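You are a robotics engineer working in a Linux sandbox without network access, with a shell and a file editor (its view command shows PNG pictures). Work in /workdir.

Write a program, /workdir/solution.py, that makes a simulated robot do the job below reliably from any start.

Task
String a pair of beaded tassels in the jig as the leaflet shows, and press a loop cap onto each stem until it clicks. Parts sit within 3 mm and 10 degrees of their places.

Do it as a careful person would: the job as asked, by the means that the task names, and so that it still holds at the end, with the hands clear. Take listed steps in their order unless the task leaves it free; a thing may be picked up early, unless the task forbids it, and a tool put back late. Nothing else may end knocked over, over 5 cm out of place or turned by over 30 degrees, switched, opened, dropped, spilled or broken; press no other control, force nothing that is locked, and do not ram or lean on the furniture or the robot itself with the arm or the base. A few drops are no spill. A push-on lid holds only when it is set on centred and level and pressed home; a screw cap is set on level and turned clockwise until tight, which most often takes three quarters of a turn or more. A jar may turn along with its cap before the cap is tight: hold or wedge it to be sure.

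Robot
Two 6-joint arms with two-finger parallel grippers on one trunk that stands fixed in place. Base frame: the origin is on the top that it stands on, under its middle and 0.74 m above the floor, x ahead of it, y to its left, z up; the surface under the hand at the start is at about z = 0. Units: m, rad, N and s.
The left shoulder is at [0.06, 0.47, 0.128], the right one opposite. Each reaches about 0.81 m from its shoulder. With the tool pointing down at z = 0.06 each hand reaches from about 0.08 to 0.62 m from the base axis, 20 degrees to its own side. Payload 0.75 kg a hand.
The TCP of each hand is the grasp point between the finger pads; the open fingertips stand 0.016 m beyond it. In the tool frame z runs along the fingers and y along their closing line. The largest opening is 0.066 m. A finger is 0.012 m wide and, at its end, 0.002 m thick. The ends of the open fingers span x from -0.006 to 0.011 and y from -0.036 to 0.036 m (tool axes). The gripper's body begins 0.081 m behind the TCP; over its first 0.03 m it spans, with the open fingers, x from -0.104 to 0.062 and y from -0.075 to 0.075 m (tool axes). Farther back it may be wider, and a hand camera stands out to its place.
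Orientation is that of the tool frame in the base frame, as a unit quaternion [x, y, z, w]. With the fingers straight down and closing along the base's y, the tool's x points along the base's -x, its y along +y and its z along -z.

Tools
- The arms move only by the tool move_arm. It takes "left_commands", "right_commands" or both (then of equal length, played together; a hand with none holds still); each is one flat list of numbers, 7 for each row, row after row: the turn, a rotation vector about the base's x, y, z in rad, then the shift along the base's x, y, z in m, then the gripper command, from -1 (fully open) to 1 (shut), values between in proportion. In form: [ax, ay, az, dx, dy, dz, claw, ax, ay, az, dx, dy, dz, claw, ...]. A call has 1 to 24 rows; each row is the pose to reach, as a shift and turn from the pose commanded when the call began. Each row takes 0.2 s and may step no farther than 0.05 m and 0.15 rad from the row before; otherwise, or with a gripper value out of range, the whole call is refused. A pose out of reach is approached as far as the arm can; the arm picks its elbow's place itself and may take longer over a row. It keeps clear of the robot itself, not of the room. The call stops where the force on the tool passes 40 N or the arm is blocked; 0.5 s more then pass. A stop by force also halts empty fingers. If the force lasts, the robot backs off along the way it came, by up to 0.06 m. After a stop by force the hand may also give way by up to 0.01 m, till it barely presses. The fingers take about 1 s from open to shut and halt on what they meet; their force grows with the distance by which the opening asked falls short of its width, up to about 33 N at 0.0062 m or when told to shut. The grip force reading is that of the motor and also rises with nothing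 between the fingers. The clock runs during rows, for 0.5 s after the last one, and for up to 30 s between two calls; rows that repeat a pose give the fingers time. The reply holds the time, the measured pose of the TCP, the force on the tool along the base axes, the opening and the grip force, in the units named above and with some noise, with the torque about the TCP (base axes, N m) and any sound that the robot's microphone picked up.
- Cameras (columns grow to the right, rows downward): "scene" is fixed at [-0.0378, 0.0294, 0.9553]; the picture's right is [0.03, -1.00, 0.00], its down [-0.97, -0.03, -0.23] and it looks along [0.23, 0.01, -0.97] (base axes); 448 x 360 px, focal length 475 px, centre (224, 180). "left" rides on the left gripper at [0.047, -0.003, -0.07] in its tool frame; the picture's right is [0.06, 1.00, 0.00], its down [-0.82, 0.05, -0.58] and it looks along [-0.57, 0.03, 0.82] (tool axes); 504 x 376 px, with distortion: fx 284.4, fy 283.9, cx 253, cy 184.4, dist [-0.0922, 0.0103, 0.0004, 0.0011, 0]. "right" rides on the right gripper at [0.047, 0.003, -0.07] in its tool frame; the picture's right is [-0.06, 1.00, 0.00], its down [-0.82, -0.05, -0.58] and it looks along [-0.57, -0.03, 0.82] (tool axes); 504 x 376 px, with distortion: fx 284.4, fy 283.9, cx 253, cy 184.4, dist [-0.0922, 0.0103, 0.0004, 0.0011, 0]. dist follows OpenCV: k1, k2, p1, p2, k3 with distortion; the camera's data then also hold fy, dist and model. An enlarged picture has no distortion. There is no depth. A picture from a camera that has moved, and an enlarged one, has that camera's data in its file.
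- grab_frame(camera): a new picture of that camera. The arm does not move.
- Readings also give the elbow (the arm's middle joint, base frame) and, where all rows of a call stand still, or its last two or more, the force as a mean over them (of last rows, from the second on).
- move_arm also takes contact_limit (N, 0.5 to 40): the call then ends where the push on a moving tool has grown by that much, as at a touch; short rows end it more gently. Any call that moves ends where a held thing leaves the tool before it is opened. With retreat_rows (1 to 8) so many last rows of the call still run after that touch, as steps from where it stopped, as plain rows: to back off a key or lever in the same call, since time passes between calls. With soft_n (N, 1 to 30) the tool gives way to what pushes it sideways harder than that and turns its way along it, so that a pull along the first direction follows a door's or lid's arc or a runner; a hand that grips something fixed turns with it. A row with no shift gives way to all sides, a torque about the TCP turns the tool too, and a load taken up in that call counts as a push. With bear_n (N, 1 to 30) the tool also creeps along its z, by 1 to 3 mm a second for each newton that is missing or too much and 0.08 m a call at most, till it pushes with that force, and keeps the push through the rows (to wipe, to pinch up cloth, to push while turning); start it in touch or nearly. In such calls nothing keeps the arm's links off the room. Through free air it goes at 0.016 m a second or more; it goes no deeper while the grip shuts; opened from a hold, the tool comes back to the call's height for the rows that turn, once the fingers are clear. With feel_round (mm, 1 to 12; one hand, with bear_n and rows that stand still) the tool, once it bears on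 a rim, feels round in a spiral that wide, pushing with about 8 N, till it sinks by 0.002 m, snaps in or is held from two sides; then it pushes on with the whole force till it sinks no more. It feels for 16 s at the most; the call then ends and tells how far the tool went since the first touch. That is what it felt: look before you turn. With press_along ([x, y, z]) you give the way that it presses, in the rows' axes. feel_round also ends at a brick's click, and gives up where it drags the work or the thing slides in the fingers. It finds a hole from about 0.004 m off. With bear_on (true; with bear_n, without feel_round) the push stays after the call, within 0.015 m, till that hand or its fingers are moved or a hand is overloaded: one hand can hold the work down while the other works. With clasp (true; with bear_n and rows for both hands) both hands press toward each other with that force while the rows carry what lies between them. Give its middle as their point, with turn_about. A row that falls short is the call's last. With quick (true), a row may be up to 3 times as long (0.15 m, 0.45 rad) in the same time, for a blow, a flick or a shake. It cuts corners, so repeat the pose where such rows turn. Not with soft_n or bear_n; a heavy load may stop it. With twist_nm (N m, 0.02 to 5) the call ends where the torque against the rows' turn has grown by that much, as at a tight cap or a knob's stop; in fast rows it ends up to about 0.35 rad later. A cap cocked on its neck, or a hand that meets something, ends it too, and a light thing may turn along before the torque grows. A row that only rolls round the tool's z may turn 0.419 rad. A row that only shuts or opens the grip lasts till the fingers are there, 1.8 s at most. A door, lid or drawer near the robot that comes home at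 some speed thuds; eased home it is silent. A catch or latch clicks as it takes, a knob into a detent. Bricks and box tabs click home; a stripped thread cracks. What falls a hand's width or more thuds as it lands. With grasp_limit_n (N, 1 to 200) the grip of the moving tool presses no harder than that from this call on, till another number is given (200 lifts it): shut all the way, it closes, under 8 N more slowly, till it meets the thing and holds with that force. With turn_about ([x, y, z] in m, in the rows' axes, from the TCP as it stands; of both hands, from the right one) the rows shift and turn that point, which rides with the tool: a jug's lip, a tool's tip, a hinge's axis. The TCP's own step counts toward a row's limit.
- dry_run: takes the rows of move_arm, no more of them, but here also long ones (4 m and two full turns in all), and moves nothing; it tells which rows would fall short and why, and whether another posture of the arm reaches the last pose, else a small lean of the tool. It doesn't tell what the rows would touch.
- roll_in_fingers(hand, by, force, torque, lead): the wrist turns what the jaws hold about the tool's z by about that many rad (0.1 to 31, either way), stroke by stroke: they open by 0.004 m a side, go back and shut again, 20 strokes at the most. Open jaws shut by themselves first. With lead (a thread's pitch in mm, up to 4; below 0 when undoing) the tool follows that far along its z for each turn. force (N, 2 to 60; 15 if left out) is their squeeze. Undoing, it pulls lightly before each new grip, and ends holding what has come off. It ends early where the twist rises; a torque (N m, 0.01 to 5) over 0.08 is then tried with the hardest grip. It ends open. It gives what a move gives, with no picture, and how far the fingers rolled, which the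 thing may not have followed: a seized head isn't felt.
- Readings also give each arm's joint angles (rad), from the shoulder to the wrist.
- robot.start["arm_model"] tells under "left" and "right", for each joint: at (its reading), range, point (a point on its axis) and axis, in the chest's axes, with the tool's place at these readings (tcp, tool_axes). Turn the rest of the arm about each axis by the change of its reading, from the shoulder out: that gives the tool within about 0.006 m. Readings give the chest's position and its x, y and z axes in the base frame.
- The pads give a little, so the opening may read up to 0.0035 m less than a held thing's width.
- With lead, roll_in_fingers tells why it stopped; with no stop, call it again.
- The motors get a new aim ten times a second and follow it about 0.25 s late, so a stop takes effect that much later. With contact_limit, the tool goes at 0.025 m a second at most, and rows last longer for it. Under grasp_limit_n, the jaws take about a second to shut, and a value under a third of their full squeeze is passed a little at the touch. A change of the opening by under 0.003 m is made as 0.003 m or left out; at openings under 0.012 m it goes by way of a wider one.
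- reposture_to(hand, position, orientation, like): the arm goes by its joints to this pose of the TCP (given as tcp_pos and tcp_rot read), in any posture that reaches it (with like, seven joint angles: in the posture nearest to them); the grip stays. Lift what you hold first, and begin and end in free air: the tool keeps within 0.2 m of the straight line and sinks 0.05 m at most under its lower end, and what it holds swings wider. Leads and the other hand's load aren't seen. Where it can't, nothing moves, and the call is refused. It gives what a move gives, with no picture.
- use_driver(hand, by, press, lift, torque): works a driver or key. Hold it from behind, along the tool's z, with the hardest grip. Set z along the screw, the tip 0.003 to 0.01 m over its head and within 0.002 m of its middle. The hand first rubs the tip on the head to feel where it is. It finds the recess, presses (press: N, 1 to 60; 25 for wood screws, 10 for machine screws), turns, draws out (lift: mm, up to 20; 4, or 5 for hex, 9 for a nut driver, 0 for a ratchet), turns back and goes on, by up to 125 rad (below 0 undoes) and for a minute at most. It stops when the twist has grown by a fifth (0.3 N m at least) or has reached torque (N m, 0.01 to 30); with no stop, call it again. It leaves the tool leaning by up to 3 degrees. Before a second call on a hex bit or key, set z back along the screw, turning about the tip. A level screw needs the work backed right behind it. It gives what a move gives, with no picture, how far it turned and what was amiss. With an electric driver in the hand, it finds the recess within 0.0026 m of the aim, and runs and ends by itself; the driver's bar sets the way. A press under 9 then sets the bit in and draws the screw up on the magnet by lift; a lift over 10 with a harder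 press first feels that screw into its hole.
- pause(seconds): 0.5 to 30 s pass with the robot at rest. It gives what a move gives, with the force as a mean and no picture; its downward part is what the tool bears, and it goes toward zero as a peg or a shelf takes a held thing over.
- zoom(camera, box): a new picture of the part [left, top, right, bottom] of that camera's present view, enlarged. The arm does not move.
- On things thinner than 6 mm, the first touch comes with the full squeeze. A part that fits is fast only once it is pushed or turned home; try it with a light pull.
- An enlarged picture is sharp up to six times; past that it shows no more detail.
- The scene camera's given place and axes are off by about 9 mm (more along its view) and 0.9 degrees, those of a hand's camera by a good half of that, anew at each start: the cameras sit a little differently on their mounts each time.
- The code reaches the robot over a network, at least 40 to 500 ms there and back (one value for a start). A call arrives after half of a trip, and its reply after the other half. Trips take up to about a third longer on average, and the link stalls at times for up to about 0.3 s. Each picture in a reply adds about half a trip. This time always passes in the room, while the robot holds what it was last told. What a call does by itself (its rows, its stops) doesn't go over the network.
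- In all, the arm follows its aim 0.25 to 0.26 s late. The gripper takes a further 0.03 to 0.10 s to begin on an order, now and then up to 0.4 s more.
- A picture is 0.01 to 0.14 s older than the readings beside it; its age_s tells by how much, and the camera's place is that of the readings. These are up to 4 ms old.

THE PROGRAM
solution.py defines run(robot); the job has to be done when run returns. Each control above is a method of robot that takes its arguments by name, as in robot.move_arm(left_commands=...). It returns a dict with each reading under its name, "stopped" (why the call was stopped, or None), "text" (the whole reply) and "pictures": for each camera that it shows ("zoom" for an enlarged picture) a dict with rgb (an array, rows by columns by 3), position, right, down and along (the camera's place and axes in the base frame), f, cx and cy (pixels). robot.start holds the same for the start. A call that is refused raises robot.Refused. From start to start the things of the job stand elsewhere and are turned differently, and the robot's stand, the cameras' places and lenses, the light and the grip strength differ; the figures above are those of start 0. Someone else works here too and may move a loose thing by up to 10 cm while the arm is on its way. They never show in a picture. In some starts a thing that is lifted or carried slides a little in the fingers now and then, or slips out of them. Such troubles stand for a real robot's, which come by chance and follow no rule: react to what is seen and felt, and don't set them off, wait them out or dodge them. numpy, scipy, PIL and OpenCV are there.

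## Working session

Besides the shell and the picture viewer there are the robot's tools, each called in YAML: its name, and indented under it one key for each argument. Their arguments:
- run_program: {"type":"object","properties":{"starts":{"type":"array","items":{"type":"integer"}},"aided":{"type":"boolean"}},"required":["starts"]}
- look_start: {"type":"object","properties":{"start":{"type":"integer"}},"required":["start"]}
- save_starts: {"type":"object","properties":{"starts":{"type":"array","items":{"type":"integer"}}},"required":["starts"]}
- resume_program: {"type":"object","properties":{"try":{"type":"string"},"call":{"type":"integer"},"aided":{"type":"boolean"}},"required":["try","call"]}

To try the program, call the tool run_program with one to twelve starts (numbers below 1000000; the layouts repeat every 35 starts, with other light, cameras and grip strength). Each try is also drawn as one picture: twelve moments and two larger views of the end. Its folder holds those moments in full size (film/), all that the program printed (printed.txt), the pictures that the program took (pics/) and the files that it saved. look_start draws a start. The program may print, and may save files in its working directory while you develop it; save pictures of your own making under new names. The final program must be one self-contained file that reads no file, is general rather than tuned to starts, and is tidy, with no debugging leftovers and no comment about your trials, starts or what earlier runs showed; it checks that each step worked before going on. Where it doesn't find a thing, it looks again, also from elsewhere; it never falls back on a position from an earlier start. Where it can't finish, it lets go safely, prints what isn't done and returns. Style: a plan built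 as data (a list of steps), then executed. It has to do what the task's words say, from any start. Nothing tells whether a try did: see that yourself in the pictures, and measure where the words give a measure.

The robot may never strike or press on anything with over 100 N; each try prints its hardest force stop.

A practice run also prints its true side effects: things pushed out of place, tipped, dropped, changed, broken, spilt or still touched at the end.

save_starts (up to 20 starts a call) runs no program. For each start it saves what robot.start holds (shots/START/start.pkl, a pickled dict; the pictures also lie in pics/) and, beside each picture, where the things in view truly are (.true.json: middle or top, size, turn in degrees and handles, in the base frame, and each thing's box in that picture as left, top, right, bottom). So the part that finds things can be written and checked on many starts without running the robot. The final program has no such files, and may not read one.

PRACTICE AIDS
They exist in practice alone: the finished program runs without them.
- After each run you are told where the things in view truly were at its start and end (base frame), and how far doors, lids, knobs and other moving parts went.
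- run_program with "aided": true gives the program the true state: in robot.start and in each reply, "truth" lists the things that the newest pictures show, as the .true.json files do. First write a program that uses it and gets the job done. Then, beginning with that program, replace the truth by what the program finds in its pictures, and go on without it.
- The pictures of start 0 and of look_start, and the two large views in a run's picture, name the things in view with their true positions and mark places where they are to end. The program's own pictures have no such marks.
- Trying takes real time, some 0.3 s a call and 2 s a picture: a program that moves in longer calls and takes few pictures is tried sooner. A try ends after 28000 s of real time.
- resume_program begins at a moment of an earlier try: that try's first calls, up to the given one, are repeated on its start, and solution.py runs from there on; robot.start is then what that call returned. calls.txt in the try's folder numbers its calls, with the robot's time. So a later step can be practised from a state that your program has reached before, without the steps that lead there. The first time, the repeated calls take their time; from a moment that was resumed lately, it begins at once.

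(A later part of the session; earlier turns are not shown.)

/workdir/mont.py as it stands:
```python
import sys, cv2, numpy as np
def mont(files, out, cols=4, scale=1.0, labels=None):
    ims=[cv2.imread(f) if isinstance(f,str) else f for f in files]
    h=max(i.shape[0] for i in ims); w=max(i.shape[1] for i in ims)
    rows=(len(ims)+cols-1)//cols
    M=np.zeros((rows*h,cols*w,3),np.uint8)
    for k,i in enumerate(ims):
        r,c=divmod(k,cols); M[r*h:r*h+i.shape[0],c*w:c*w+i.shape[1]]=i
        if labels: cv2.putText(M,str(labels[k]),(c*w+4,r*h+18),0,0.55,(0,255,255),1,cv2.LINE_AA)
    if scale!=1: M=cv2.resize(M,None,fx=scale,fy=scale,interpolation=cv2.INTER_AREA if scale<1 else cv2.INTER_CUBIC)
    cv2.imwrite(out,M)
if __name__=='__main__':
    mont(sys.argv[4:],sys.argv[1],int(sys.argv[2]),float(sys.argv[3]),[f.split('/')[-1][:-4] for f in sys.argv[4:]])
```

```bash
cd /workdir; d=$(ls -d runs/* | tail -1); ls $d; cat $d/printed.txt | cut -c1-210
```

```text
calls.txt
film
film.png
log.pkl
pics
printed.txt
solution.py
/workdir/runs/005_start0 ['.link', 'solution.py', 'printed.txt', 'pics'] True 3.13.15 (main, Aug  5 2026, 12:25:43) [GCC 15.3.0]
right t 1.9 cmd [ 0.25 -0.3   0.25] err mm [2.3 3.6 4.4] deg [ 0.3 -0.3 -0.1] F [5.3, 5.5, 4.1] [0.735, -0.333, 0.0, 1.826, 0.0, 1.641, 0.735] None real 1.92
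left t 3.6 cmd [0.2  0.23 0.2 ] err mm [-1.9 -3.4  3.2] deg [-0.   0.  -0.3] F [0.8, -8.1, 1.2] [1.463, -0.358, 0.0, 2.135, -0.607, 1.337, 1.592] None real 1.30
pic real 1.14 dict_keys(['stopped', 'text', 'taken', 'pictures'])
left t 5.4 cmd [0.2  0.23 0.12] err mm [-2.1 -1.   7.4] deg [-0.4 -0.9 -0.2] F [-0.5, -1.1, 4.2] [1.299, -0.284, 0.0, 2.264, -0.394, 1.086, 1.468] None real 1.13
pic real 0.99 
left t 7.1 cmd [0.17  0.157 0.04 ] err mm [-1.8  6.1  1.7] deg [ 0.6 -0.9 -0.3] F [-2.7, 7.7, -0.2] [1.243, 0.091, 0.0, 2.124, -0.023, 0.932, 1.251] None real 1.04
pic real 0.89 
pic real 0.71 
left t 9.1 cmd [0.131 0.203 0.04 ] err mm [1.8 1.  1.8] deg [ 0.3 -0.6 -0.1] F [2.6, -7.8, -1.7] [1.312, -0.052, 0.0, 2.306, -0.014, 0.89, 1.319] None real 0.84
pic real 0.74 
pic real 0.70 
left t 11.4 cmd [0.163 0.329 0.04 ] err mm [ 0.  -2.1  4.8] deg [-0.5 -0.7  0. ] F [3.4, -5.7, -1.5] [0.951, -0.408, 0.0, 2.634, -0.005, 0.904, 0.955] None real 1.08
pic real 0.96 
pic real 0.71 
left t 14.5 cmd [0.163 0.26  0.1  ] err mm [-3.4  5.   1.7] deg [-0.1 -0.6  0. ] F [-2.5, 5.7, -3.3] [1.126, -0.34, 0.0, 2.356, -0.009, 1.119, 1.129] None real 1.56
pic real 0.92 
pic real 0.68 
left t 17.7 cmd [0.24 0.03 0.2 ] err mm [ 0.7  3.1 -0.8] deg [-0.2  0.5  0.7] F [-4.9, 12.3, -5.5] [1.175, 0.407, 0.0, 1.1, 0.01, 1.635, 0.138] None real 1.54
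left t 18.6 cmd [0.24 0.03 0.2 ] err mm [ 0.6  2.2 -0.5] deg [-0.2  0.5  0.5] F [-4.6, 12.9, -6.2] [1.175, 0.41, 0.0, 1.094, 0.01, 1.637, 0.136] None real 0.96
left t 19.6 cmd [0.24 0.03 0.2 ] err mm [ 0.7  2.1 -0.4] deg [-0.2  0.5  0.5] F [-5.9, 12.8, -5.7] [1.175, 0.41, 0.0, 1.094, 0.01, 1.637, 0.136] None real 0.62
left t 20.6 cmd [0.24 0.03 0.2 ] err mm [ 0.7  2.  -0.3] deg [-0.2  0.5  0.5] F [-5.3, 12.0, -5.3] [1.175, 0.41, 0.0, 1.093, 0.01, 1.639, 0.136] None real 0.66
left t 21.7 cmd [0.2405 0.03   0.2   ] err mm [ 0.2  1.9 -0.2] deg [-0.2  0.5  0.5] F [-4.5, 11.5, -4.1] [1.175, 0.41, 0.0, 1.093, 0.01, 1.639, 0.136] None real 0.80
left t 22.7 cmd [0.241 0.03  0.2  ] err mm [-0.3  1.8 -0.2] deg [-0.2  0.5  0.5] F [-4.1, 10.3, -4.0] [1.175, 0.412, 0.0, 1.091, 0.01, 1.639, 0.136] None real 0.72
left t 23.6 cmd [0.2415 0.03   0.2   ] err mm [-0.8  1.7 -0.1] deg [-0.2  0.5  0.4] F [-4.5, 10.4, -2.3] [1.175, 0.412, 0.0, 1.089, 0.01, 1.641, 0.134] None real 0.88
left t 24.6 cmd [0.242 0.03  0.2  ] err mm [-1.3  1.6  0.1] deg [-0.2  0.5  0.4] F [-3.1, 9.3, -2.8] [1.175, 0.412, 0.0, 1.089, 0.01, 1.641, 0.134] None real 1.16
left t 25.5 cmd [0.243 0.03  0.2  ] err mm [-2.3  1.6 -0.6] deg [-0.2  0.5  0.2] F [-4.7, 13.8, -5.4] [1.175, 0.414, 0.0, 1.089, 0.01, 1.641, 0.133] None real 0.68
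left t 26.5 cmd [0.244 0.03  0.2  ] err mm [-2.6  0.9 -0.2] deg [-0.2  0.5  0.1] F [-6.3, 13.9, -5.3] [1.175, 0.415, 0.0, 1.084, 0.01, 1.642, 0.131] None real 0.61
left t 27.7 cmd [0.243 0.03  0.2  ] err mm [-1.5  0.8 -0.9] deg [-0.2  0.5  0.3] F [-5.7, 14.3, -6.1] [1.175, 0.419, 0.0, 1.082, 0.01, 1.642, 0.131] None real 0.83
left t 28.6 cmd [0.242 0.03  0.2  ] err mm [-0.4  0.6 -0.8] deg [-0.2  0.5  0.3] F [-4.4, 9.7, -3.1] [1.175, 0.419, 0.0, 1.082, 0.01, 1.642, 0.131] None real 0.76
left t 29.6 cmd [0.241 0.03  0.2  ] err mm [ 0.7  0.4 -0.8] deg [-0.3  0.6  0.3] F [1.7, -3.5, 3.5] [1.175, 0.419, 0.0, 1.082, 0.01, 1.641, 0.131] None real 0.91
left t 30.6 cmd [0.24 0.03 0.2 ] err mm [ 1.6  0.5 -0.9] deg [-0.3  0.6  0.3] F [1.8, -3.6, 3.2] [1.175, 0.419, 0.0, 1.082, 0.01, 1.641, 0.131] None real 1.04
left t 31.6 cmd [0.239 0.03  0.2  ] err mm [ 1.5 -0.4 -1.6] deg [-0.2  0.5  0.3] F [3.9, -7.7, 4.7] [1.178, 0.419, 0.0, 1.086, 0.01, 1.639, 0.133] None real 0.62
left t 32.5 cmd [0.238 0.03  0.2  ] err mm [ 1.1 -0.3 -2.4] deg [-0.1  0.6  0.1] F [1.0, -0.8, 0.2] [1.18, 0.419, 0.0, 1.087, 0.01, 1.637, 0.134] None real 0.65
left t 33.5 cmd [0.236 0.03  0.2  ] err mm [ 1.2 -0.4 -3.7] deg [0.  0.5 0.1] F [5.5, -11.7, 4.4] [1.183, 0.419, 0.0, 1.091, 0.01, 1.637, 0.14] None real 0.62
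left t 34.5 cmd [0.24 0.03 0.2 ] err mm [-2.3 -0.1 -3.7] deg [-0.1  0.6  0.3] F [-5.0, 9.6, -5.7] [1.183, 0.419, 0.0, 1.091, 0.01, 1.637, 0.138] None real 0.69
left t 35.5 cmd [0.24   0.0305 0.2   ] err mm [-2.  -0.7 -3.3] deg [-0.1  0.6  0.3] F [-0.7, -0.2, -0.9] [1.183, 0.419, 0.0, 1.091, 0.01, 1.637, 0.138] None real 0.74
left t 36.4 cmd [0.24  0.031 0.2  ] err mm [-1.9 -1.2 -3.3] deg [-0.1  0.6  0.3] F [0.2, -0.6, 0.4] [1.183, 0.419, 0.0, 1.091, 0.01, 1.637, 0.138] None real 0.95
left t 37.4 cmd [0.24   0.0315 0.2   ] err mm [-1.6 -1.5 -3.3] deg [0.1 0.6 0.1] F [3.0, -8.8, 2.9] [1.182, 0.419, 0.0, 1.091, 0.01, 1.637, 0.138] None real 0.67
left t 38.4 cmd [0.24  0.032 0.2  ] err mm [-1.6 -2.  -3.4] deg [0.  0.5 0.2] F [3.8, -8.1, 3.9] [1.182, 0.419, 0.0, 1.091, 0.01, 1.637, 0.138] None real 0.66
left t 39.4 cmd [0.24  0.033 0.2  ] err mm [-1.2 -2.1 -4.8] deg [0.1 0.7 0.1] F [5.2, -12.9, 4.9] [1.18, 0.419, 0.0, 1.096, 0.009, 1.635, 0.136] None real 0.64
left t 40.4 cmd [0.24  0.034 0.2  ] err mm [-0.9 -2.3 -5.6] deg [0.4 0.9 0.1] F [3.8, -11.8, 3.6] [1.178, 0.417, 0.0, 1.1, 0.009, 1.635, 0.133] None real 0.68
left t 41.3 cmd [0.24  0.033 0.2  ] err mm [-0.4 -1.  -5.6] deg [0.4 0.9 0.1] F [1.3, -1.7, -2.0] [1.178, 0.417, 0.0, 1.1, 0.01, 1.635, 0.133] None real 1.03
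left t 42.3 cmd [0.24  0.032 0.2  ] err mm [-0.4  0.  -5.4] deg [0.4 0.9 0.1] F [-2.6, 5.7, -4.0] [1.178, 0.417, 0.0, 1.1, 0.01, 1.635, 0.133] None real 1.03
left t 43.3 cmd [0.24  0.031 0.2  ] err mm [-0.4  1.  -5.2] deg [0.4 0.9 0.1] F [-2.5, 4.0, -4.7] [1.178, 0.417, 0.0, 1.1, 0.01, 1.637, 0.133] None real 0.79
left t 44.2 cmd [0.24 0.03 0.2 ] err mm [-0.3  2.2 -4.6] deg [0.4 0.9 0.1] F [-4.1, 9.8, -6.7] [1.178, 0.417, 0.0, 1.096, 0.01, 1.639, 0.133] None real 0.66
left t 45.2 cmd [0.24  0.029 0.2  ] err mm [ 0.2  2.3 -2.8] deg [0.1 0.6 0.2] F [-4.7, 11.9, -6.4] [1.178, 0.417, 0.0, 1.091, 0.01, 1.641, 0.133] None real 0.74
left t 46.2 cmd [0.24  0.028 0.2  ] err mm [ 0.2  2.6 -1.8] deg [-0.1  0.6  0.1] F [-6.5, 14.3, -6.3] [1.178, 0.419, 0.0, 1.086, 0.01, 1.641, 0.133] None real 0.65
left t 47.1 cmd [0.24  0.026 0.2  ] err mm [ 0.8  2.2 -0.9] deg [-0.1  0.6  0.1] F [-5.2, 14.0, -6.0] [1.178, 0.428, 0.0, 1.068, 0.01, 1.648, 0.133] None real 0.63
left t 48.1 cmd [0.24 0.03 0.2 ] err mm [ 0.4 -1.2 -2.8] deg [0.1 0.6 0.1] F [3.2, -11.0, 3.9] [1.18, 0.428, 0.0, 1.073, 0.01, 1.646, 0.134] None real 1.01
left t 49.1 cmd [0.24   0.03   0.2005] err mm [ 0.2 -1.3 -4. ] deg [0.1 0.7 0.1] F [3.2, -8.5, 3.1] [1.178, 0.428, 0.0, 1.077, 0.01, 1.646, 0.134] None real 0.64
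left t 50.1 cmd [0.24  0.03  0.201] err mm [ 0.1 -1.2 -4.5] deg [0.1 0.7 0.1] F [3.1, -7.9, 2.2] [1.178, 0.428, 0.0, 1.077, 0.01, 1.646, 0.134] None real 0.65
left t 51.0 cmd [0.24   0.03   0.2015] err mm [ 0.  -0.8 -4.9] deg [0.3 0.8 0.1] F [-0.1, 2.4, -4.5] [1.178, 0.428, 0.0, 1.077, 0.01, 1.648, 0.134] None real 0.70
left t 52.0 cmd [0.24  0.03  0.202] err mm [ 0.  -0.8 -5.3] deg [0.3 0.8 0.1] F [-0.5, -0.6, -1.9] [1.178, 0.428, 0.0, 1.077, 0.01, 1.648, 0.134] None real 0.64
left t 53.0 cmd [0.24  0.03  0.203] err mm [-0.4  0.  -6.3] deg [0.4 0.9 0.1] F [-1.8, 3.2, -4.2] [1.178, 0.428, 0.0, 1.077, 0.01, 1.651, 0.134] None real 0.63
left t 53.9 cmd [0.24  0.03  0.204] err mm [-0.6  0.5 -7.1] deg [0.6 0.7 0.1] F [-2.2, 2.9, -4.5] [1.178, 0.428, 0.0, 1.077, 0.01, 1.653, 0.134] None real 1.35
left t 54.9 cmd [0.24  0.03  0.203] err mm [-0.5  0.4 -5.9] deg [0.5 0.8 0.1] F [-2.6, 5.8, -4.7] [1.178, 0.426, 0.0, 1.075, 0.01, 1.653, 0.134] None real 0.96
left t 55.8 cmd [0.24  0.03  0.202] err mm [-0.2  0.  -4.5] deg [0.5 0.8 0.1] F [0.3, -1.8, 1.1] [1.178, 0.426, 0.0, 1.075, 0.01, 1.653, 0.134] None real 0.84
left t 56.8 cmd [0.24  0.03  0.201] err mm [ 0.  -0.5 -3.4] deg [0.3 0.8 0.1] F [0.2, -3.6, 0.7] [1.178, 0.426, 0.0, 1.075, 0.01, 1.649, 0.134] None real 0.68
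left t 57.7 cmd [0.24 0.03 0.2 ] err mm [ 0.2 -1.1 -2.6] deg [0.1 0.6 0.1] F [3.8, -10.5, 4.4] [1.178, 0.426, 0.0, 1.075, 0.01, 1.646, 0.134] None real 0.64
left t 58.7 cmd [0.24  0.03  0.199] err mm [ 0.  -0.7 -4. ] deg [0.1 0.7 0.1] F [4.8, -11.2, 3.8] [1.178, 0.426, 0.0, 1.084, 0.01, 1.641, 0.134] None real 0.69
left t 59.7 cmd [0.24  0.03  0.198] err mm [-0.1 -0.7 -3.1] deg [0.1 0.7 0.1] F [3.2, -7.6, 2.8] [1.178, 0.426, 0.0, 1.084, 0.01, 1.641, 0.134] None real 1.09
left t 60.6 cmd [0.24  0.03  0.196] err mm [ 0.1 -0.6 -2.6] deg [0.1 0.7 0.1] F [4.8, -10.6, 4.2] [1.178, 0.426, 0.0, 1.091, 0.01, 1.634, 0.134] None real 0.65
left t 61.6 cmd [0.24 0.03 0.2 ] err mm [-0.2  0.4 -6.7] deg [0.5 0.8 0.1] F [-1.5, 4.9, -5.2] [1.178, 0.426, 0.0, 1.091, 0.01, 1.639, 0.134] None real 0.81
```

```bash
cd /workdir; python3 mont.py tmp/m.png 4 1 $(ls runs/005_start0/pics/*.png | grep -v 000_)
```

```text
(no output)
```

View /workdir/tmp/m.png

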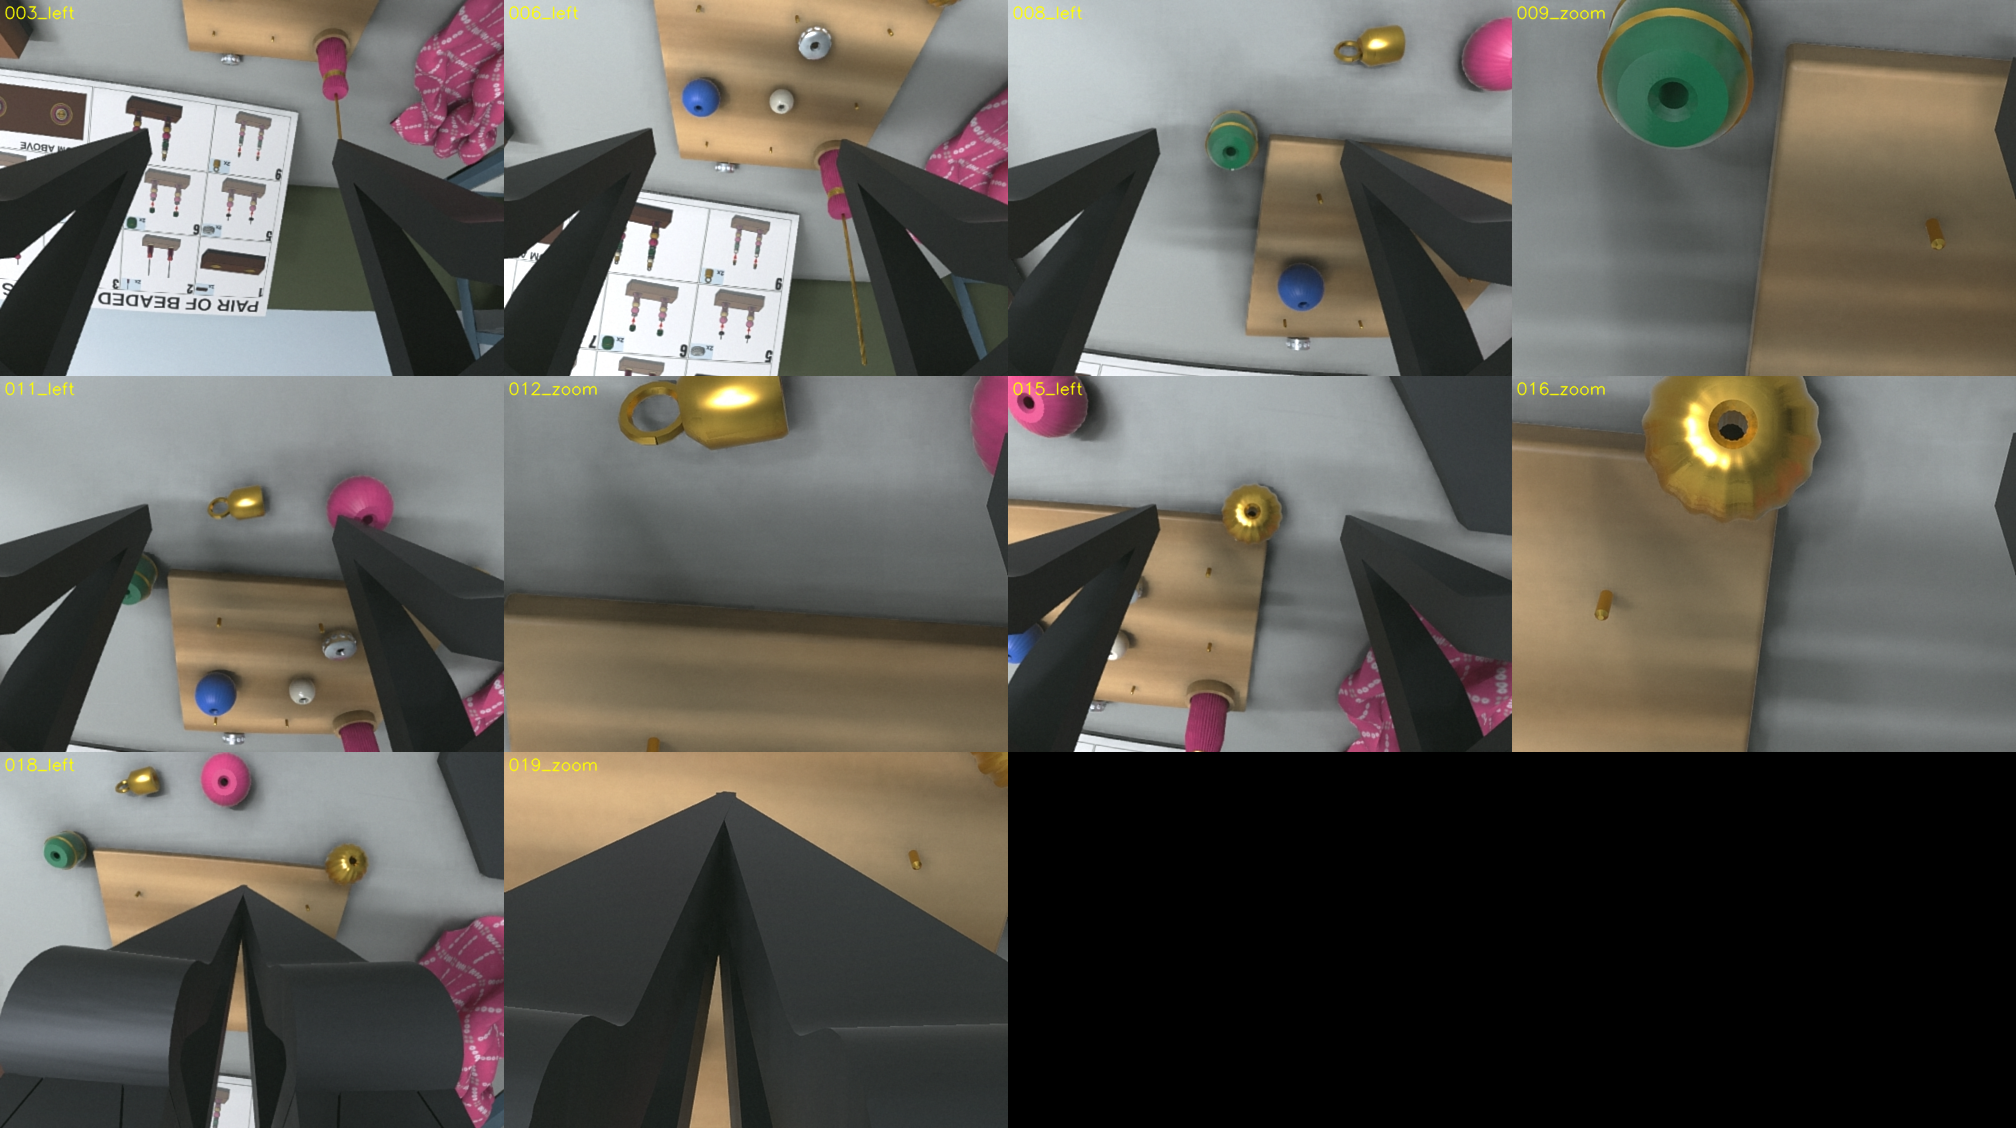

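View /workdir/runs/005_start0/film.png

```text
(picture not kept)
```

```bash
cd /workdir; cat > kin.py <<'E'
import numpy as np
from scipy.spatial.transform import Rotation as Rot
J=[0,1,3,4,5,6]
def rot(v):
    v=np.asarray(v,float); a=np.linalg.norm(v)
    if a<1e-12: return np.eye(3)
    x,y,z=v/a; K=np.array([[0,-z,y],[z,0,-x],[-y,x,0]])
    return np.eye(3)+np.sin(a)*K+(1-np.cos(a))*K@K
def rotvec(R): return Rot.from_matrix(R).as_rotvec()
class Kin:
    def __init__(s,start,hand):
        m=start['arm_model'][hand]; c=np.array(start['chest position']); A=np.array(start['chest axes']).T
        s.q0=np.array(m['at'])[J]; s.lim=np.array(m['range'])[J]
        s.pt=np.array(m['point'])[J]@A.T+c; s.ax=np.array(m['axis'])[J]@A.T; s.ax/=np.linalg.norm(s.ax,axis=1)[:,None]
        s.p0=A@np.array(m['tcp'])+c; s.R0=Rot.from_matrix(A@np.array(m['tool_axes']).T).as_matrix()
    def chain(s,q):
        R=np.eye(3); t=np.zeros(3); pts=[]; axs=[]
        for i in range(6):
            pts.append(R@s.pt[i]+t); axs.append(R@s.ax[i])
            Q=rot(s.ax[i]*(q[i]-s.q0[i])); t=t+R@(s.pt[i]-Q@s.pt[i]); R=R@Q
        return R@s.p0+t,R@s.R0,np.array(pts),np.array(axs)
    def fk(s,q): return s.chain(q)[:2]
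    def ik(s,p,R,q):
        q=np.array(q,float)
        for it in range(60):
            a,B,pts,axs=s.chain(q); e=np.r_[p-a,0.2*rotvec(R@B.T)]
            if np.linalg.norm(e)<1e-6: return q
            Jm=np.vstack([np.cross(axs,a-pts).T,0.2*axs.T])
            d=np.linalg.solve(Jm.T@Jm+1e-6*np.eye(6),Jm.T@e); q+=d*min(1,0.4/np.abs(d).max())
        return None
E
python3 -c "
import pickle,numpy as np
from kin import *
np.set_printoptions(precision=1,suppress=True,linewidth=200)
st=pickle.load(open('shots/0/start.pkl','rb')); K=Kin(st,'left')
L=pickle.load(open('runs/005_start0/log.pkl','rb'))
for e in L:
    if e[0]=='move' and e[1]=='left':
        r=e[4]; q=np.array(r['left_joint angles'])[J]; p,R=K.fk(q)
        qm=K.ik(np.array(r['left_tcp_pos']),Rot.from_quat(r['left_tcp_rot']).as_matrix(),q)
        qc=K.ik(e[2],Rot.from_quat(e[3]).as_matrix(),q)
        print((p-r['left_tcp_pos'])*1e3,'qm-q',(qm-q)*1e3,'qc-qm',(qc-qm)*1e3,'qm',(qm-np.array([1.175,0.41,1.09,0,1.64,0.13]))*1e3)
" | sed -n '1,36p'
python3 -c "
import pickle
L=pickle.load(open('runs/005_start0/log.pkl','rb'))
e=[e for e in L if e[0]=='pic'][3]; print(e[3]['text'], e[3]['taken'] if 'taken' in e[3] else '', {k:v for k,v in e[3]['pictures']['zoom'].items() if k!='rgb'})
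print(L[3][4].keys() if L[3][0]=='move' else L[1][4].keys())"
```

```text
[-0.3 -0.1 -0.2] qm-q [-1.5 -0.4 -0.6  0.5 -0.   0.7] qc-qm [ -8.7  -6.4  16.4  -2.  -10.    2. ] qm [ 286.5 -768.4 1044.4 -606.5 -303.  1462.7]
[-0.4  0.3 -0.6] qm-q [-0.8 -0.1 -1.9 -0.4  0.8 -0.7] qc-qm [-18.3  16.4   8.2  11.9 -19.3 -13.9] qm [ 123.2 -694.1 1172.1 -394.4 -553.2 1337.3]
[0. 0. 0.] qm-q [-0.4 -0.4  0.5  1.  -0.9 -2. ] qc-qm [-10.3  18.8 -18.9  22.9  -4.3 -18. ] qm [  67.6 -319.4 1034.5  -22.  -708.9 1119. ]
[-0.1 -0.3  0. ] qm-q [-0.8 -0.2  0.2  0.5  1.  -2.1] qc-qm [ -0.9   3.9   3.   14.4 -10.2  -8. ] qm [ 136.2 -462.2 1216.2  -13.5 -749.  1186.9]
[-0.3  0.5 -0.1] qm-q [ 0.9  0.8 -1.  -0.8 -1.2 -0.4] qc-qm [-12.8  19.    6.3   6.5 -11.8 -16.9] qm [-223.1 -817.2 1543.    -5.8 -737.2  824.6]
[-0.  -0.3  0.3] qm-q [-1.   0.3  0.8  0.7 -0.2 -1.2] qc-qm [-10.9  28.3 -17.9   9.1  -4.3 -14.8] qm [ -50.  -749.7 1266.8   -8.3 -521.2  997.8]
[-0.4 -0.1  0.3] qm-q [-0.9  0.2  0.8  0.1 -0.7  0.4] qc-qm [  8.1  11.2 -20.5 -10.    9.4  -4.2] qm [-0.9 -2.8 10.8 10.1 -5.7  8.4]
[ 0.1 -0.1  0.4] qm-q [0.  0.6 0.4 0.1 0.3 0.6] qc-qm [  7.2   7.8 -14.1 -10.    6.4  -2.4] qm [ 0.   0.6  4.4 10.1 -2.7  6.6]
[-0.   0.   0.3] qm-q [-0.1  1.2 -0.8  0.1  1.   0.5] qc-qm [  7.3   7.3 -12.9 -10.    5.8  -2.3] qm [-0.1  1.2  3.2 10.1 -2.   6.5]
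[-0.1  0.3  0.5] qm-q [ 0.   1.6 -0.8  0.1 -0.5  0.6] qc-qm [  7.2   6.9 -11.9 -10.    5.2  -2.4] qm [ 0.   1.6  2.2 10.1 -1.5  6.6]
[-0.1  0.4  0.4] qm-q [ 0.1  2.  -1.8  0.1  0.1  0.7] qc-qm [  6.1   7.2 -12.2 -10.    5.1  -3.5] qm [ 0.1  2.   1.2 10.1 -0.9  6.7]
[0.1 0.1 0.1] qm-q [ 0.2  0.4 -0.4  0.1  0.3  0.8] qc-qm [  5.1   7.7 -12.9 -10.    5.3  -4.5] qm [ 0.2  2.4  0.6 10.1 -0.7  6.8]
[0.1 0.2 0.5] qm-q [ 0.2  0.8  0.6  0.1 -1.1  1.1] qc-qm [  4.    8.  -13.1 -10.    5.2  -3.8] qm [ 0.2  2.8 -0.4 10.1 -0.1  5.1]
[0.1 0.3 0.3] qm-q [ 0.3  1.2 -0.8  0.1 -0.2  1.2] qc-qm [  3.    8.4 -13.1 -10.    4.8  -4.9] qm [ 0.3  3.2 -1.8 10.1  0.8  5.2]
[0.1 0.2 0.1] qm-q [ 0.3 -1.   1.8  0.1 -2.6 -2.3] qc-qm [  1.   10.2 -18.3 -10.    8.2  -2.3] qm [ 0.3  3.   0.8 10.1 -1.6  0.7]
[-0.3  0.2  0.7] qm-q [-0.5  2.  -0.8  0.1  0.1 -2. ] qc-qm [ -0.1   7.9 -13.3 -10.    5.5  -2.5] qm [-0.5  7.  -6.8 10.1  2.1 -1. ]
[-0.1 -0.3  0.1] qm-q [-0.6 -1.7  3.   0.1 -2.1  0.6] qc-qm [  1.9   5.9 -12.5 -10.    6.6  -3.2] qm [-0.6  7.3 -5.  10.1 -0.1  1.6]
[-0.2 -0.1  0. ] qm-q [-0.6 -0.7  1.2  0.1 -1.2  0.6] qc-qm [  3.9   3.3  -8.  -10.    4.8  -1.2] qm [-0.6  8.3 -6.8 10.1  0.8  1.6]
[-0.3 -0.1  0. ] qm-q [-1.3 -0.8  1.3  1.7 -1.4 -0. ] qc-qm [  6.5   1.8  -5.6 -11.6   5.1   1.3] qm [-1.3  8.2 -6.7 11.7 -0.4  1. ]
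[-0.2 -0.2  0.1] qm-q [-1.2 -1.4  2.6  1.7 -2.1  0.1] qc-qm [  8.4   0.8  -4.3 -11.6   4.8   3.1] qm [-1.2  7.6 -5.4 11.7 -1.1  1.1]
[-0.5  0.4 -0.4] qm-q [-0.7  1.2 -3.1  0.1  0.2  1.5] qc-qm [  6.8  -3.3  -0.1 -10.    3.5   1.7] qm [ 2.3 10.2 -7.1 10.1 -0.8  4.5]
[ 0.1 -0.2  0.1] qm-q [ 0.1  0.7 -0.7 -0.3  2.1  0.5] qc-qm [ 6.  -4.4 -1.  -9.7  2.8  3.6] qm [ 5.1  9.7 -3.7  9.7 -0.9  4.5]
[0.4 0.  0.2] qm-q [ 1.6 -1.2  2.7 -1.9 -2.2 -1.2] qc-qm [ 5.4 -5.6 -3.5 -8.1  5.2  3.2] qm [ 9.6  7.8  3.7  8.1 -5.2  8.8]
[-0.1 -0.3  0.2] qm-q [-0.3 -2.7  5.  -0.3 -4.3  1.7] qc-qm [ -0.5   2.1 -15.7  -9.7  11.   -5.5] qm [ 7.7  6.3  6.   9.7 -7.3  9.7]
[-0.4 -0.2 -0.2] qm-q [-0.8 -1.7  2.1 -0.3 -2.4  1.3] qc-qm [-0.4 -0.8 -9.7 -9.7  7.9 -5.4] qm [ 7.2  7.3  3.1  9.7 -5.4  9.3]
[-0.5 -0.2 -0.2] qm-q [-1.  -1.5  1.9 -0.3 -2.3  1.1] qc-qm [-0.6 -2.9 -6.4 -9.7  6.7 -5.6] qm [ 7.   7.5  2.9  9.7 -5.3  9.1]
[-0.4 -0.2 -0.2] qm-q [-0.6  0.5 -1.4 -0.6  1.8 -2.3] qc-qm [-0.4 -6.9 -0.1 -9.3  1.5 -2.7] qm [ 6.4  9.5 -0.4  9.4 -1.2  5.7]
[-0.4 -0.2 -0.1] qm-q [-0.1 -0.8  1.1 -1.9 -1.  -0.8] qc-qm [-1.3 -7.5  0.5 -8.1  3.1 -4.5] qm [ 6.9  8.2  2.1  8.1 -4.   7.2]
[ 0.1 -0.2 -0.2] qm-q [-0.6 -1.4  1.6  1.6 -0.8 -2.3] qc-qm [  0.4 -10.8   1.1 -10.5   2.7  -1.9] qm [ 4.4  7.6  7.6 10.6 -5.8  3.7]
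[0.4 0.2 0.4] qm-q [-0.2  1.5 -1.1  2.4  1.4 -0.8] qc-qm [  1.2 -15.5   5.8 -11.4  -1.7  -1.2] qm [ 2.8  8.5  8.9 11.4 -3.6  2.2]
[-0.3 -0.2  0.4] qm-q [-1.4  1.1 -0.5  1.4  1.2 -2. ] qc-qm [  3.2 -11.3  -0.8 -11.4   0.7   0.8] qm [ 1.6  8.1  9.5 11.4 -3.8  1. ]
[-0.3 -0.2  0.2] qm-q [-1.4  1.2 -1.2  1.4  1.9 -2. ] qc-qm [  4.   -7.5  -6.2 -11.4   2.2   1.6] qm [ 1.6  8.2  8.8 11.4 -3.1  1. ]
[-0.5  0.1 -0. ] qm-q [-1.4  1.2 -2.   1.4  0.6 -2. ] qc-qm [  4.8  -3.7 -11.6 -11.3   3.8   2.4] qm [ 1.6  8.2  8.  11.4 -2.4  1. ]
[-0.5 -0.4  0.6] qm-q [-1.8  0.8  0.8  1.4  0.4 -2.3] qc-qm [  6.    0.7 -16.5 -11.3   4.4   3.5] qm [ 1.2  7.8  6.8 11.4 -0.6  0.7]
[-0.8  0.1  0.3] qm-q [-1.1  0.5  0.2 -0.7 -1.7 -0.8] qc-qm [  6.1   4.8 -17.1  -9.3   6.8   2.8] qm [ 1.9  7.5  1.2  9.3 -0.7  2.2]
[-0.4 -0.2 -0.2] qm-q [-0.7 -0.9  0.8 -0.3 -0.8 -1.3] qc-qm [  6.5   8.1 -19.   -9.7   8.2   4.2] qm [ 2.3  8.1 -3.2  9.7  0.2  1.7]
2.94 times; it has an f, cx and cy of its own  {'position': array([0.1204, 0.1581, 0.1103]), 'right': array([-0.0564,  0.9983,  0.0093]), 'down': array([0.8083, 0.0401, 0.5874]), 'along': array([ 0.5861,  0.0407, -0.8093]), 'f': 836.9, 'cx': 249.1, 'cy': 192.5, 'age_s': 0.031}
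dict_keys(['stopped', 'text', 'clock', 'left_tcp_pos', 'left_tcp_rot', 'left_contact_force', 'left_wrist_torque', 'left_opening', 'left_finger_force', 'left_joint angles', 'left_elbow', 'right_tcp_pos', 'right_tcp_rot', 'right_contact_force', 'right_wrist_torque', 'right_opening', 'right_finger_force', 'right_joint angles', 'right_elbow', "left joints allow a turn about the tool's z of", 'chest position', 'chest axes'])
```

```bash
cd /workdir; cat > dev.py <<'E'
import numpy as np, pickle, os, time, sys
from kin import *
np.set_printoptions(precision=4,suppress=True,linewidth=200)
LOG=[]
def slim(r): return {k:v for k,v in r.items() if k not in('pictures','text')}
class Arm:
    def __init__(s,robot,hand):
        s.r=robot; s.h=hand; s.last=robot.start; s.K=Kin(robot.start,hand)
        s.cp=np.array(robot.start[hand+'_tcp_pos']); s.cR=Rot.from_quat(robot.start[hand+'_tcp_rot']).as_matrix(); s.g=-1
    @property
    def p(s): return np.array(s.last[s.h+'_tcp_pos'])
    @property
    def R(s): return Rot.from_quat(s.last[s.h+'_tcp_rot']).as_matrix()
    @property
    def q(s): return np.array(s.last[s.h+'_joint angles'])[J]
    def play(s,poses,g=None,**kw):
        g=s.g if g is None else g
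        while poses:
            part,poses=poses[:24],poses[24:]
            rows=[[*rotvec(R@s.cR.T),*(p-s.cp),g] for p,R in part]
            r=s.r.move_arm(**{s.h+'_commands':[float(v) for row in rows for v in row]},**kw)
            s.cp,s.cR=part[-1]; s.g=g; s.last=r
            LOG.append(('move',s.h,s.cp.copy(),s.cR.copy(),slim(r)))
            if r['stopped']: print('STOP',r['stopped']); break
        return r
    def move(s,p,R=None,g=None,hold=0,step=0.04,**kw):
        R=s.cR if R is None else R; p=np.array(p,float)
        d=p-s.cp; w=rotvec(R@s.cR.T)
        n=max(1,int(np.ceil(max(np.linalg.norm(d)/step,np.linalg.norm(w)/0.14))))
        P=[(s.cp+d*k/n,rot(w*k/n)@s.cR) for k in range(1,n+1)]
        return s.play(P+[P[-1]]*hold,g,**kw)
    def pic(s,box=None,tag=''):
        r=s.r.grab_frame(camera=s.h) if box is None else s.r.zoom(camera=s.h,box=[int(b) for b in box])
        P=r['pictures'][s.h if box is None else 'zoom']
        LOG.append(('pic',s.h,box,P,slim(s.last),tag,r.get('truth'))); return P
def down(yaw=0,pitch=0,roll=0):
    return (Rot.from_euler('z',yaw,degrees=True)*Rot.from_euler('y',pitch,degrees=True)*Rot.from_euler('x',roll,degrees=True)*Rot.from_quat([0,1,0,0])).as_matrix()
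def save(robot): pickle.dump((slim(robot.start),LOG),open('log.pkl','wb'))
E
cat > solution.py <<'E'
import sys; sys.path.insert(0,'/workdir')
from dev import *
def run(robot):
    A={h:Arm(robot,h) for h in('left','right')}
    rng=np.random.default_rng(1)
    for h,sg in(('left',1),('right',-1)): A[h].move([0.22,sg*0.36,0.27],down(0,0))
    for h,sg in(('left',1),('right',-1)):
        a=A[h]; n=0
        while n<40:
            p=np.array([rng.uniform(0.15,0.3),sg*rng.uniform(0.0,0.33),rng.uniform(0.21,0.27)])
            yaw=sg*rng.uniform(-130,30)
            pitch=rng.uniform(-45,35)
            R=down(yaw,pitch,rng.uniform(-15,15))
            cam=p+R@[0.047,0,-0.07]; d=R@[-0.57,0,0.82]
            if d[2]>-0.3: continue
            hit=cam-d*cam[2]/d[2]
            if not(0.1<hit[0]<0.4 and abs(hit[1])<0.33): continue
            C=np.array([p+R@[x,y,z] for x in(-0.104,0.062) for y in(-.075,.075) for z in(-0.08,-0.15)])
            if C[:,2].min()<0.2 or C[:,0].max()>0.43 or C[:,0].min()<0.07: continue
            ok=True; q=a.q; w=rotvec(R@a.cR.T)
            for k in range(1,11):
                Rk=rot(w*k/10)@a.cR; pk=a.cp+(p-a.cp)*k/10
                q=a.K.ik(pk,Rk,q)
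                if q is None or (q<a.K.lim[:,0]+.1).any() or (q>a.K.lim[:,1]-.1).any() or q[4]<0.3: ok=False; break
            if not ok: continue
            a.move(p,R,hold=1); a.pic(); n+=1
        a.move([0.22,sg*0.36,0.27],down(0,0))
    save(robot)
E
```

```text
(no output)
```

run_program:
  starts: [0,8]
  aided: true

```text
start 0: the program ran to its end; ended at 254 s after 164 calls; force stops 0; side effects: none; picture: runs/006_start0/film.png
truly, at the start (base frame, m): tassel jig middle [0.235, -0.016, 0.021], turned -4.0 degrees; pink tassel middle [0.309, 0.311, 0.09], turned 90.0 degrees; brass bell cap middle [0.163, 0.329, 0.013], turned 24.0 degrees; pink silk ball middle [0.125, 0.253, 0.012], turned -116.0 degrees; stone spacer middle [0.209, 0.268, 0.013], turned -146.0 degrees; green drum bead middle [0.17, 0.157, 0.011], turned 159.0 degrees; stone spacer middle [0.343, 0.215, 0.008], turned -29.0 degrees; pearl bead middle [0.253, 0.255, 0.015], turned 90.0 degrees; pink tassel middle [0.309, -0.231, 0.09], turned 90.0 degrees; brass bell cap middle [0.253, -0.231, 0.016], turned 90.0 degrees; pink silk ball middle [0.231, -0.189, 0.02], turned 3.0 degrees; stone spacer middle [0.175, -0.163, 0.013], turned -82.0 degrees; green drum bead middle [0.313, -0.151, 0.019], turned 27.0 degrees; stone spacer middle [0.161, -0.247, 0.005], turned 127.0 degrees; pearl bead middle [0.197, -0.231, 0.015], turned 90.0 degrees; brass loop cap middle [0.131, 0.203, 0.007], turned 16.0 degrees
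truly, at the end (base frame, m): tassel jig middle [0.235, -0.016, 0.021], turned -4.0 degrees; pink tassel middle [0.309, 0.311, 0.09], turned 90.0 degrees; brass bell cap middle [0.163, 0.329, 0.013], turned 24.0 degrees; pink silk ball middle [0.125, 0.253, 0.012], turned -116.0 degrees; stone spacer middle [0.209, 0.268, 0.013], turned -146.0 degrees; green drum bead middle [0.17, 0.157, 0.011], turned 159.0 degrees; stone spacer middle [0.343, 0.215, 0.008], turned -29.0 degrees; pearl bead middle [0.253, 0.255, 0.015], turned 90.0 degrees; pink tassel middle [0.309, -0.231, 0.09], turned 90.0 degrees; brass bell cap middle [0.253, -0.231, 0.016], turned 90.0 degrees; pink silk ball middle [0.231, -0.189, 0.02], turned 3.0 degrees; stone spacer middle [0.175, -0.163, 0.013], turned -82.0 degrees; green drum bead middle [0.313, -0.151, 0.019], turned 27.0 degrees; stone spacer middle [0.161, -0.247, 0.005], turned 127.0 degrees; pearl bead middle [0.197, -0.231, 0.015], turned 90.0 degrees; brass loop cap middle [0.131, 0.203, 0.007], turned 16.0 degrees

start 8: the program ran to its end; ended at 232 s after 164 calls; force stops 0; side effects: none; picture: runs/006_start8/film.png
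truly, at the start (base frame, m): tassel jig middle [0.215, 0.082, 0.021], turned -169.0 degrees; pink tassel middle [0.309, 0.311, 0.09], turned 90.0 degrees; brass bell cap middle [0.253, 0.311, 0.016], turned 90.0 degrees; pink silk ball middle [0.309, 0.255, 0.02], turned 90.0 degrees; stone spacer middle [0.219, 0.271, 0.013], turned 176.0 degrees; green drum bead middle [0.197, 0.311, 0.019], turned 90.0 degrees; stone spacer middle [0.309, 0.199, 0.013], turned 90.0 degrees; pearl bead middle [0.072, 0.256, 0.007], turned -140.0 degrees; pink tassel middle [0.309, -0.231, 0.09], turned 90.0 degrees; brass bell cap middle [0.253, -0.231, 0.016], turned 90.0 degrees; pink silk ball middle [0.197, -0.175, 0.02], turned 90.0 degrees; stone spacer middle [0.229, -0.083, 0.005], turned -9.0 degrees; green drum bead middle [0.143, -0.065, 0.011], turned 162.0 degrees; stone spacer middle [0.319, -0.175, 0.013], turned -54.0 degrees; brass loop cap middle [0.219, 0.217, 0.015], turned 3.0 degrees; brass loop cap middle [0.286, -0.129, 0.015], turned 159.0 degrees
truly, at the end (base frame, m): tassel jig middle [0.215, 0.082, 0.021], turned -169.0 degrees; pink tassel middle [0.309, 0.311, 0.09], turned 90.0 degrees; brass bell cap middle [0.253, 0.311, 0.016], turned 90.0 degrees; pink silk ball middle [0.309, 0.255, 0.02], turned 90.0 degrees; stone spacer middle [0.219, 0.271, 0.013], turned 176.0 degrees; green drum bead middle [0.197, 0.311, 0.019], turned 90.0 degrees; stone spacer middle [0.309, 0.199, 0.013], turned 90.0 degrees; pearl bead middle [0.072, 0.256, 0.007], turned -140.0 degrees; pink tassel middle [0.309, -0.231, 0.09], turned 90.0 degrees; brass bell cap middle [0.253, -0.231, 0.016], turned 90.0 degrees; pink silk ball middle [0.197, -0.175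, 0.02], turned 90.0 degrees; stone spacer middle [0.229, -0.083, 0.005], turned -9.0 degrees; green drum bead middle [0.143, -0.065, 0.011], turned 162.0 degrees; stone spacer middle [0.319, -0.175, 0.013], turned -54.0 degrees; pearl bead middle [0.141, -0.244, 0.008], turned -130.0 degrees; brass loop cap middle [0.219, 0.217, 0.015], turned 3.0 degrees
```

```bash
cd /workdir; ls runs; d=$(ls -d runs/* | tail -1); python3 mont.py tmp/m.png 5 0.75 $(ls $d/pics/*.png | grep -v 000_ | sed -n '1~4p')
```

```text
002_start1
004_start8
005_start0
006_start0
006_start8
```

View /workdir/tmp/m.png

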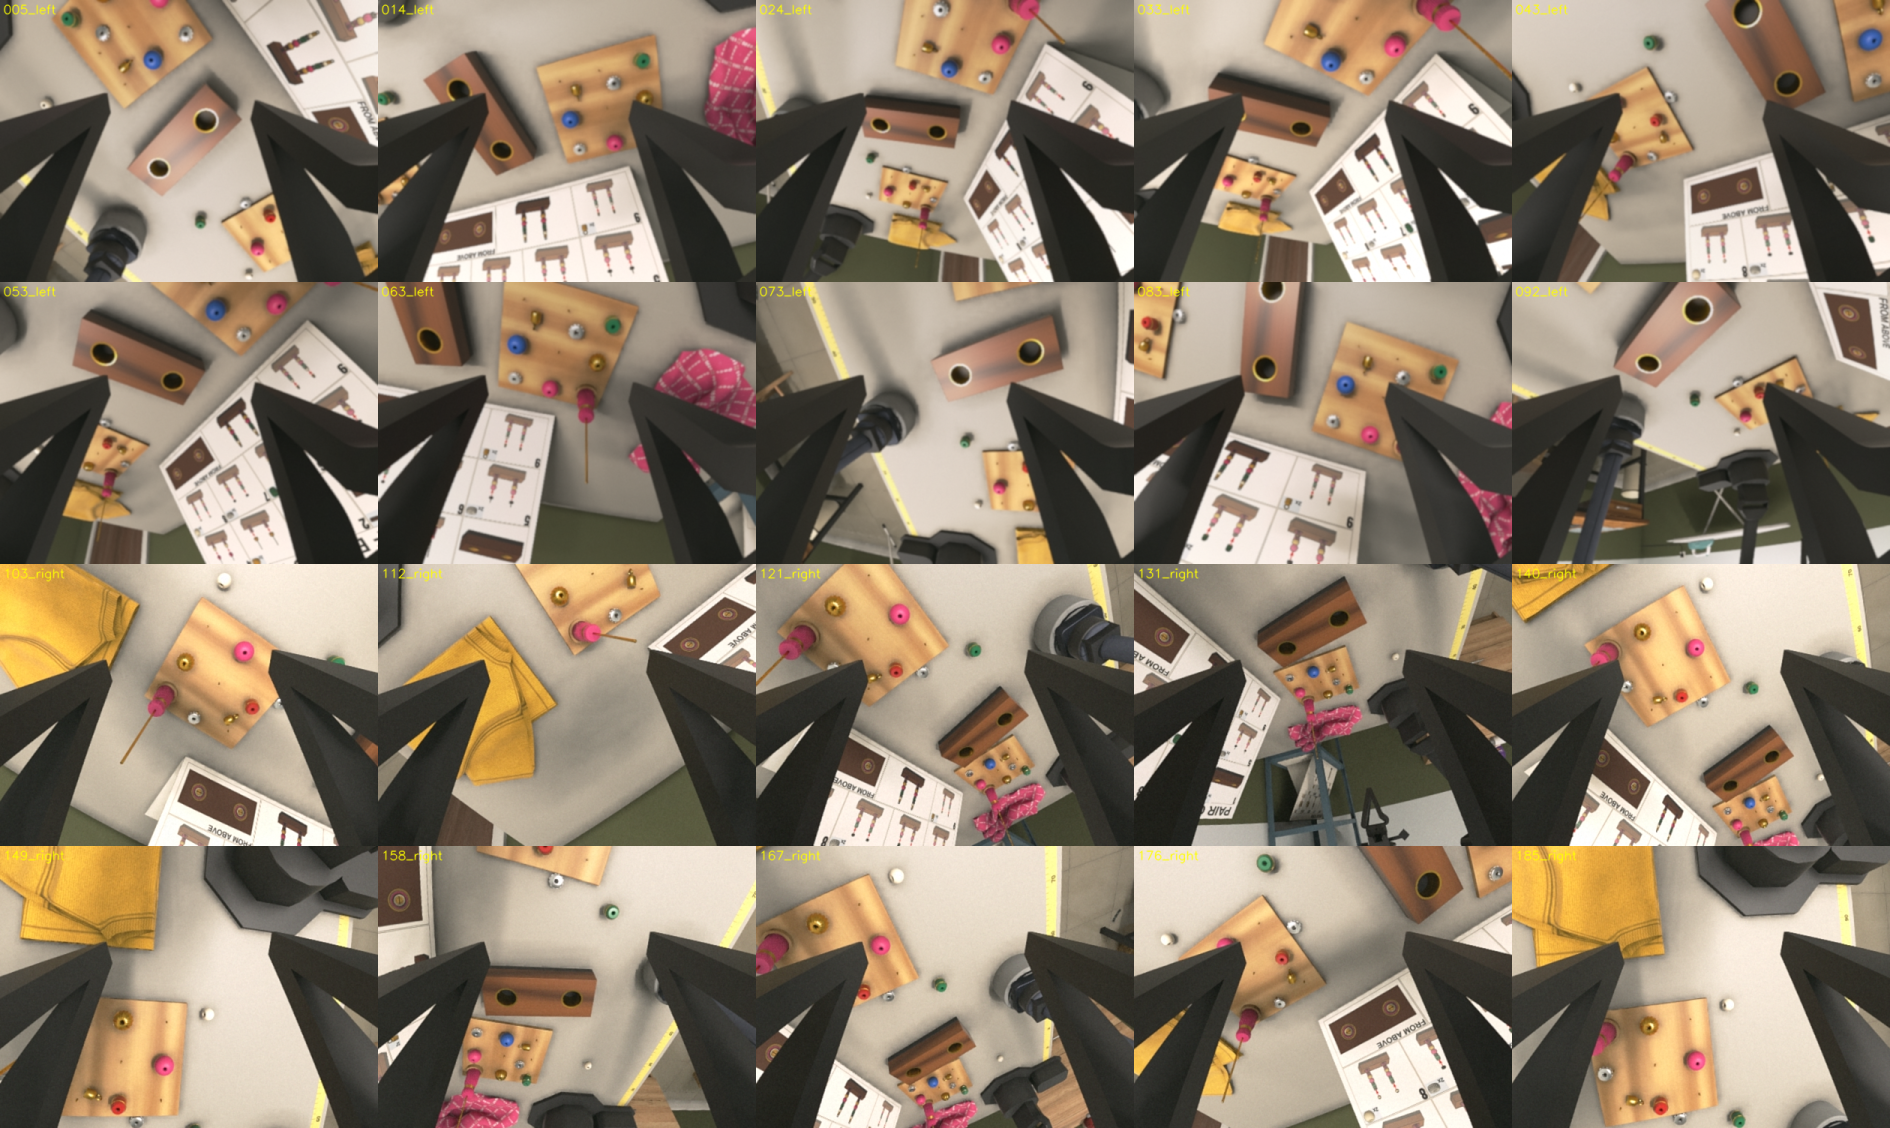

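```bash
cd /workdir; ls runs/006_start8/pics | head -12; python3 -c "
import pickle
st,L=pickle.load(open('runs/006_start8/log.pkl','rb'))
e=[e for e in L if e[0]=='pic'][3]; print(e[6][:3], len(e[6])); print([t['name'] for t in e[6]])
e=[e for e in L if e[0]=='move'][5]; print(len(e[4].get('truth',[])))
"; ps aux --sort=-%cpu | head -5 | cut -c1-200
```

```text
000_left.json
000_left.png
000_right.json
000_right.png
000_scene.json
000_scene.png
005_left.json
005_left.png
007_left.json
007_left.png
009_left.json
009_left.png
[{'name': 'tassel jig', 'centre': [0.215, 0.082, 0.021], 'size': [0.17, 0.07, 0.042], 'yaw': -169.0, 'tilt': 0, 'foot_top_z': [0.0, 0.042]}, {'name': 'pink tassel', 'centre': [0.309, 0.311, 0.09], 'size': [0.026, 0.026, 0.164], 'yaw': 90.0, 'tilt': 0, 'foot_top_z': [0.008, 0.172]}, {'name': 'brass bell cap', 'centre': [0.253, 0.311, 0.016], 'size': [0.025, 0.025, 0.016], 'yaw': 90.0, 'tilt': 0, 'foot_top_z': [0.008, 0.024]}] 16
['tassel jig', 'pink tassel', 'brass bell cap', 'pink silk ball', 'stone spacer', 'green drum bead', 'stone spacer', 'pearl bead', 'pink tassel', 'brass bell cap', 'pink silk ball', 'stone spacer', 'green drum bead', 'stone spacer', 'pearl bead', 'brass loop cap']
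16
USER       PID %CPU %MEM    VSZ   RSS TTY      STAT START   TIME COMMAND
root         1  0.3  0.3  64964 12676 ?        S<Ll 07:00   0:04 /process_api --firecracker-init --addr 0.0.0.0:2024 --max-ws-buffer-size 32768 --block-local-connections --log-vsock-port 5002 --contro
root       676  0.2  0.0      0     0 ?        I    07:00   0:03 [kdamond.0]
root        25  0.0  0.0      0     0 ?        I    07:00   0:00 [kworker/1:0-events_power_efficient]
```

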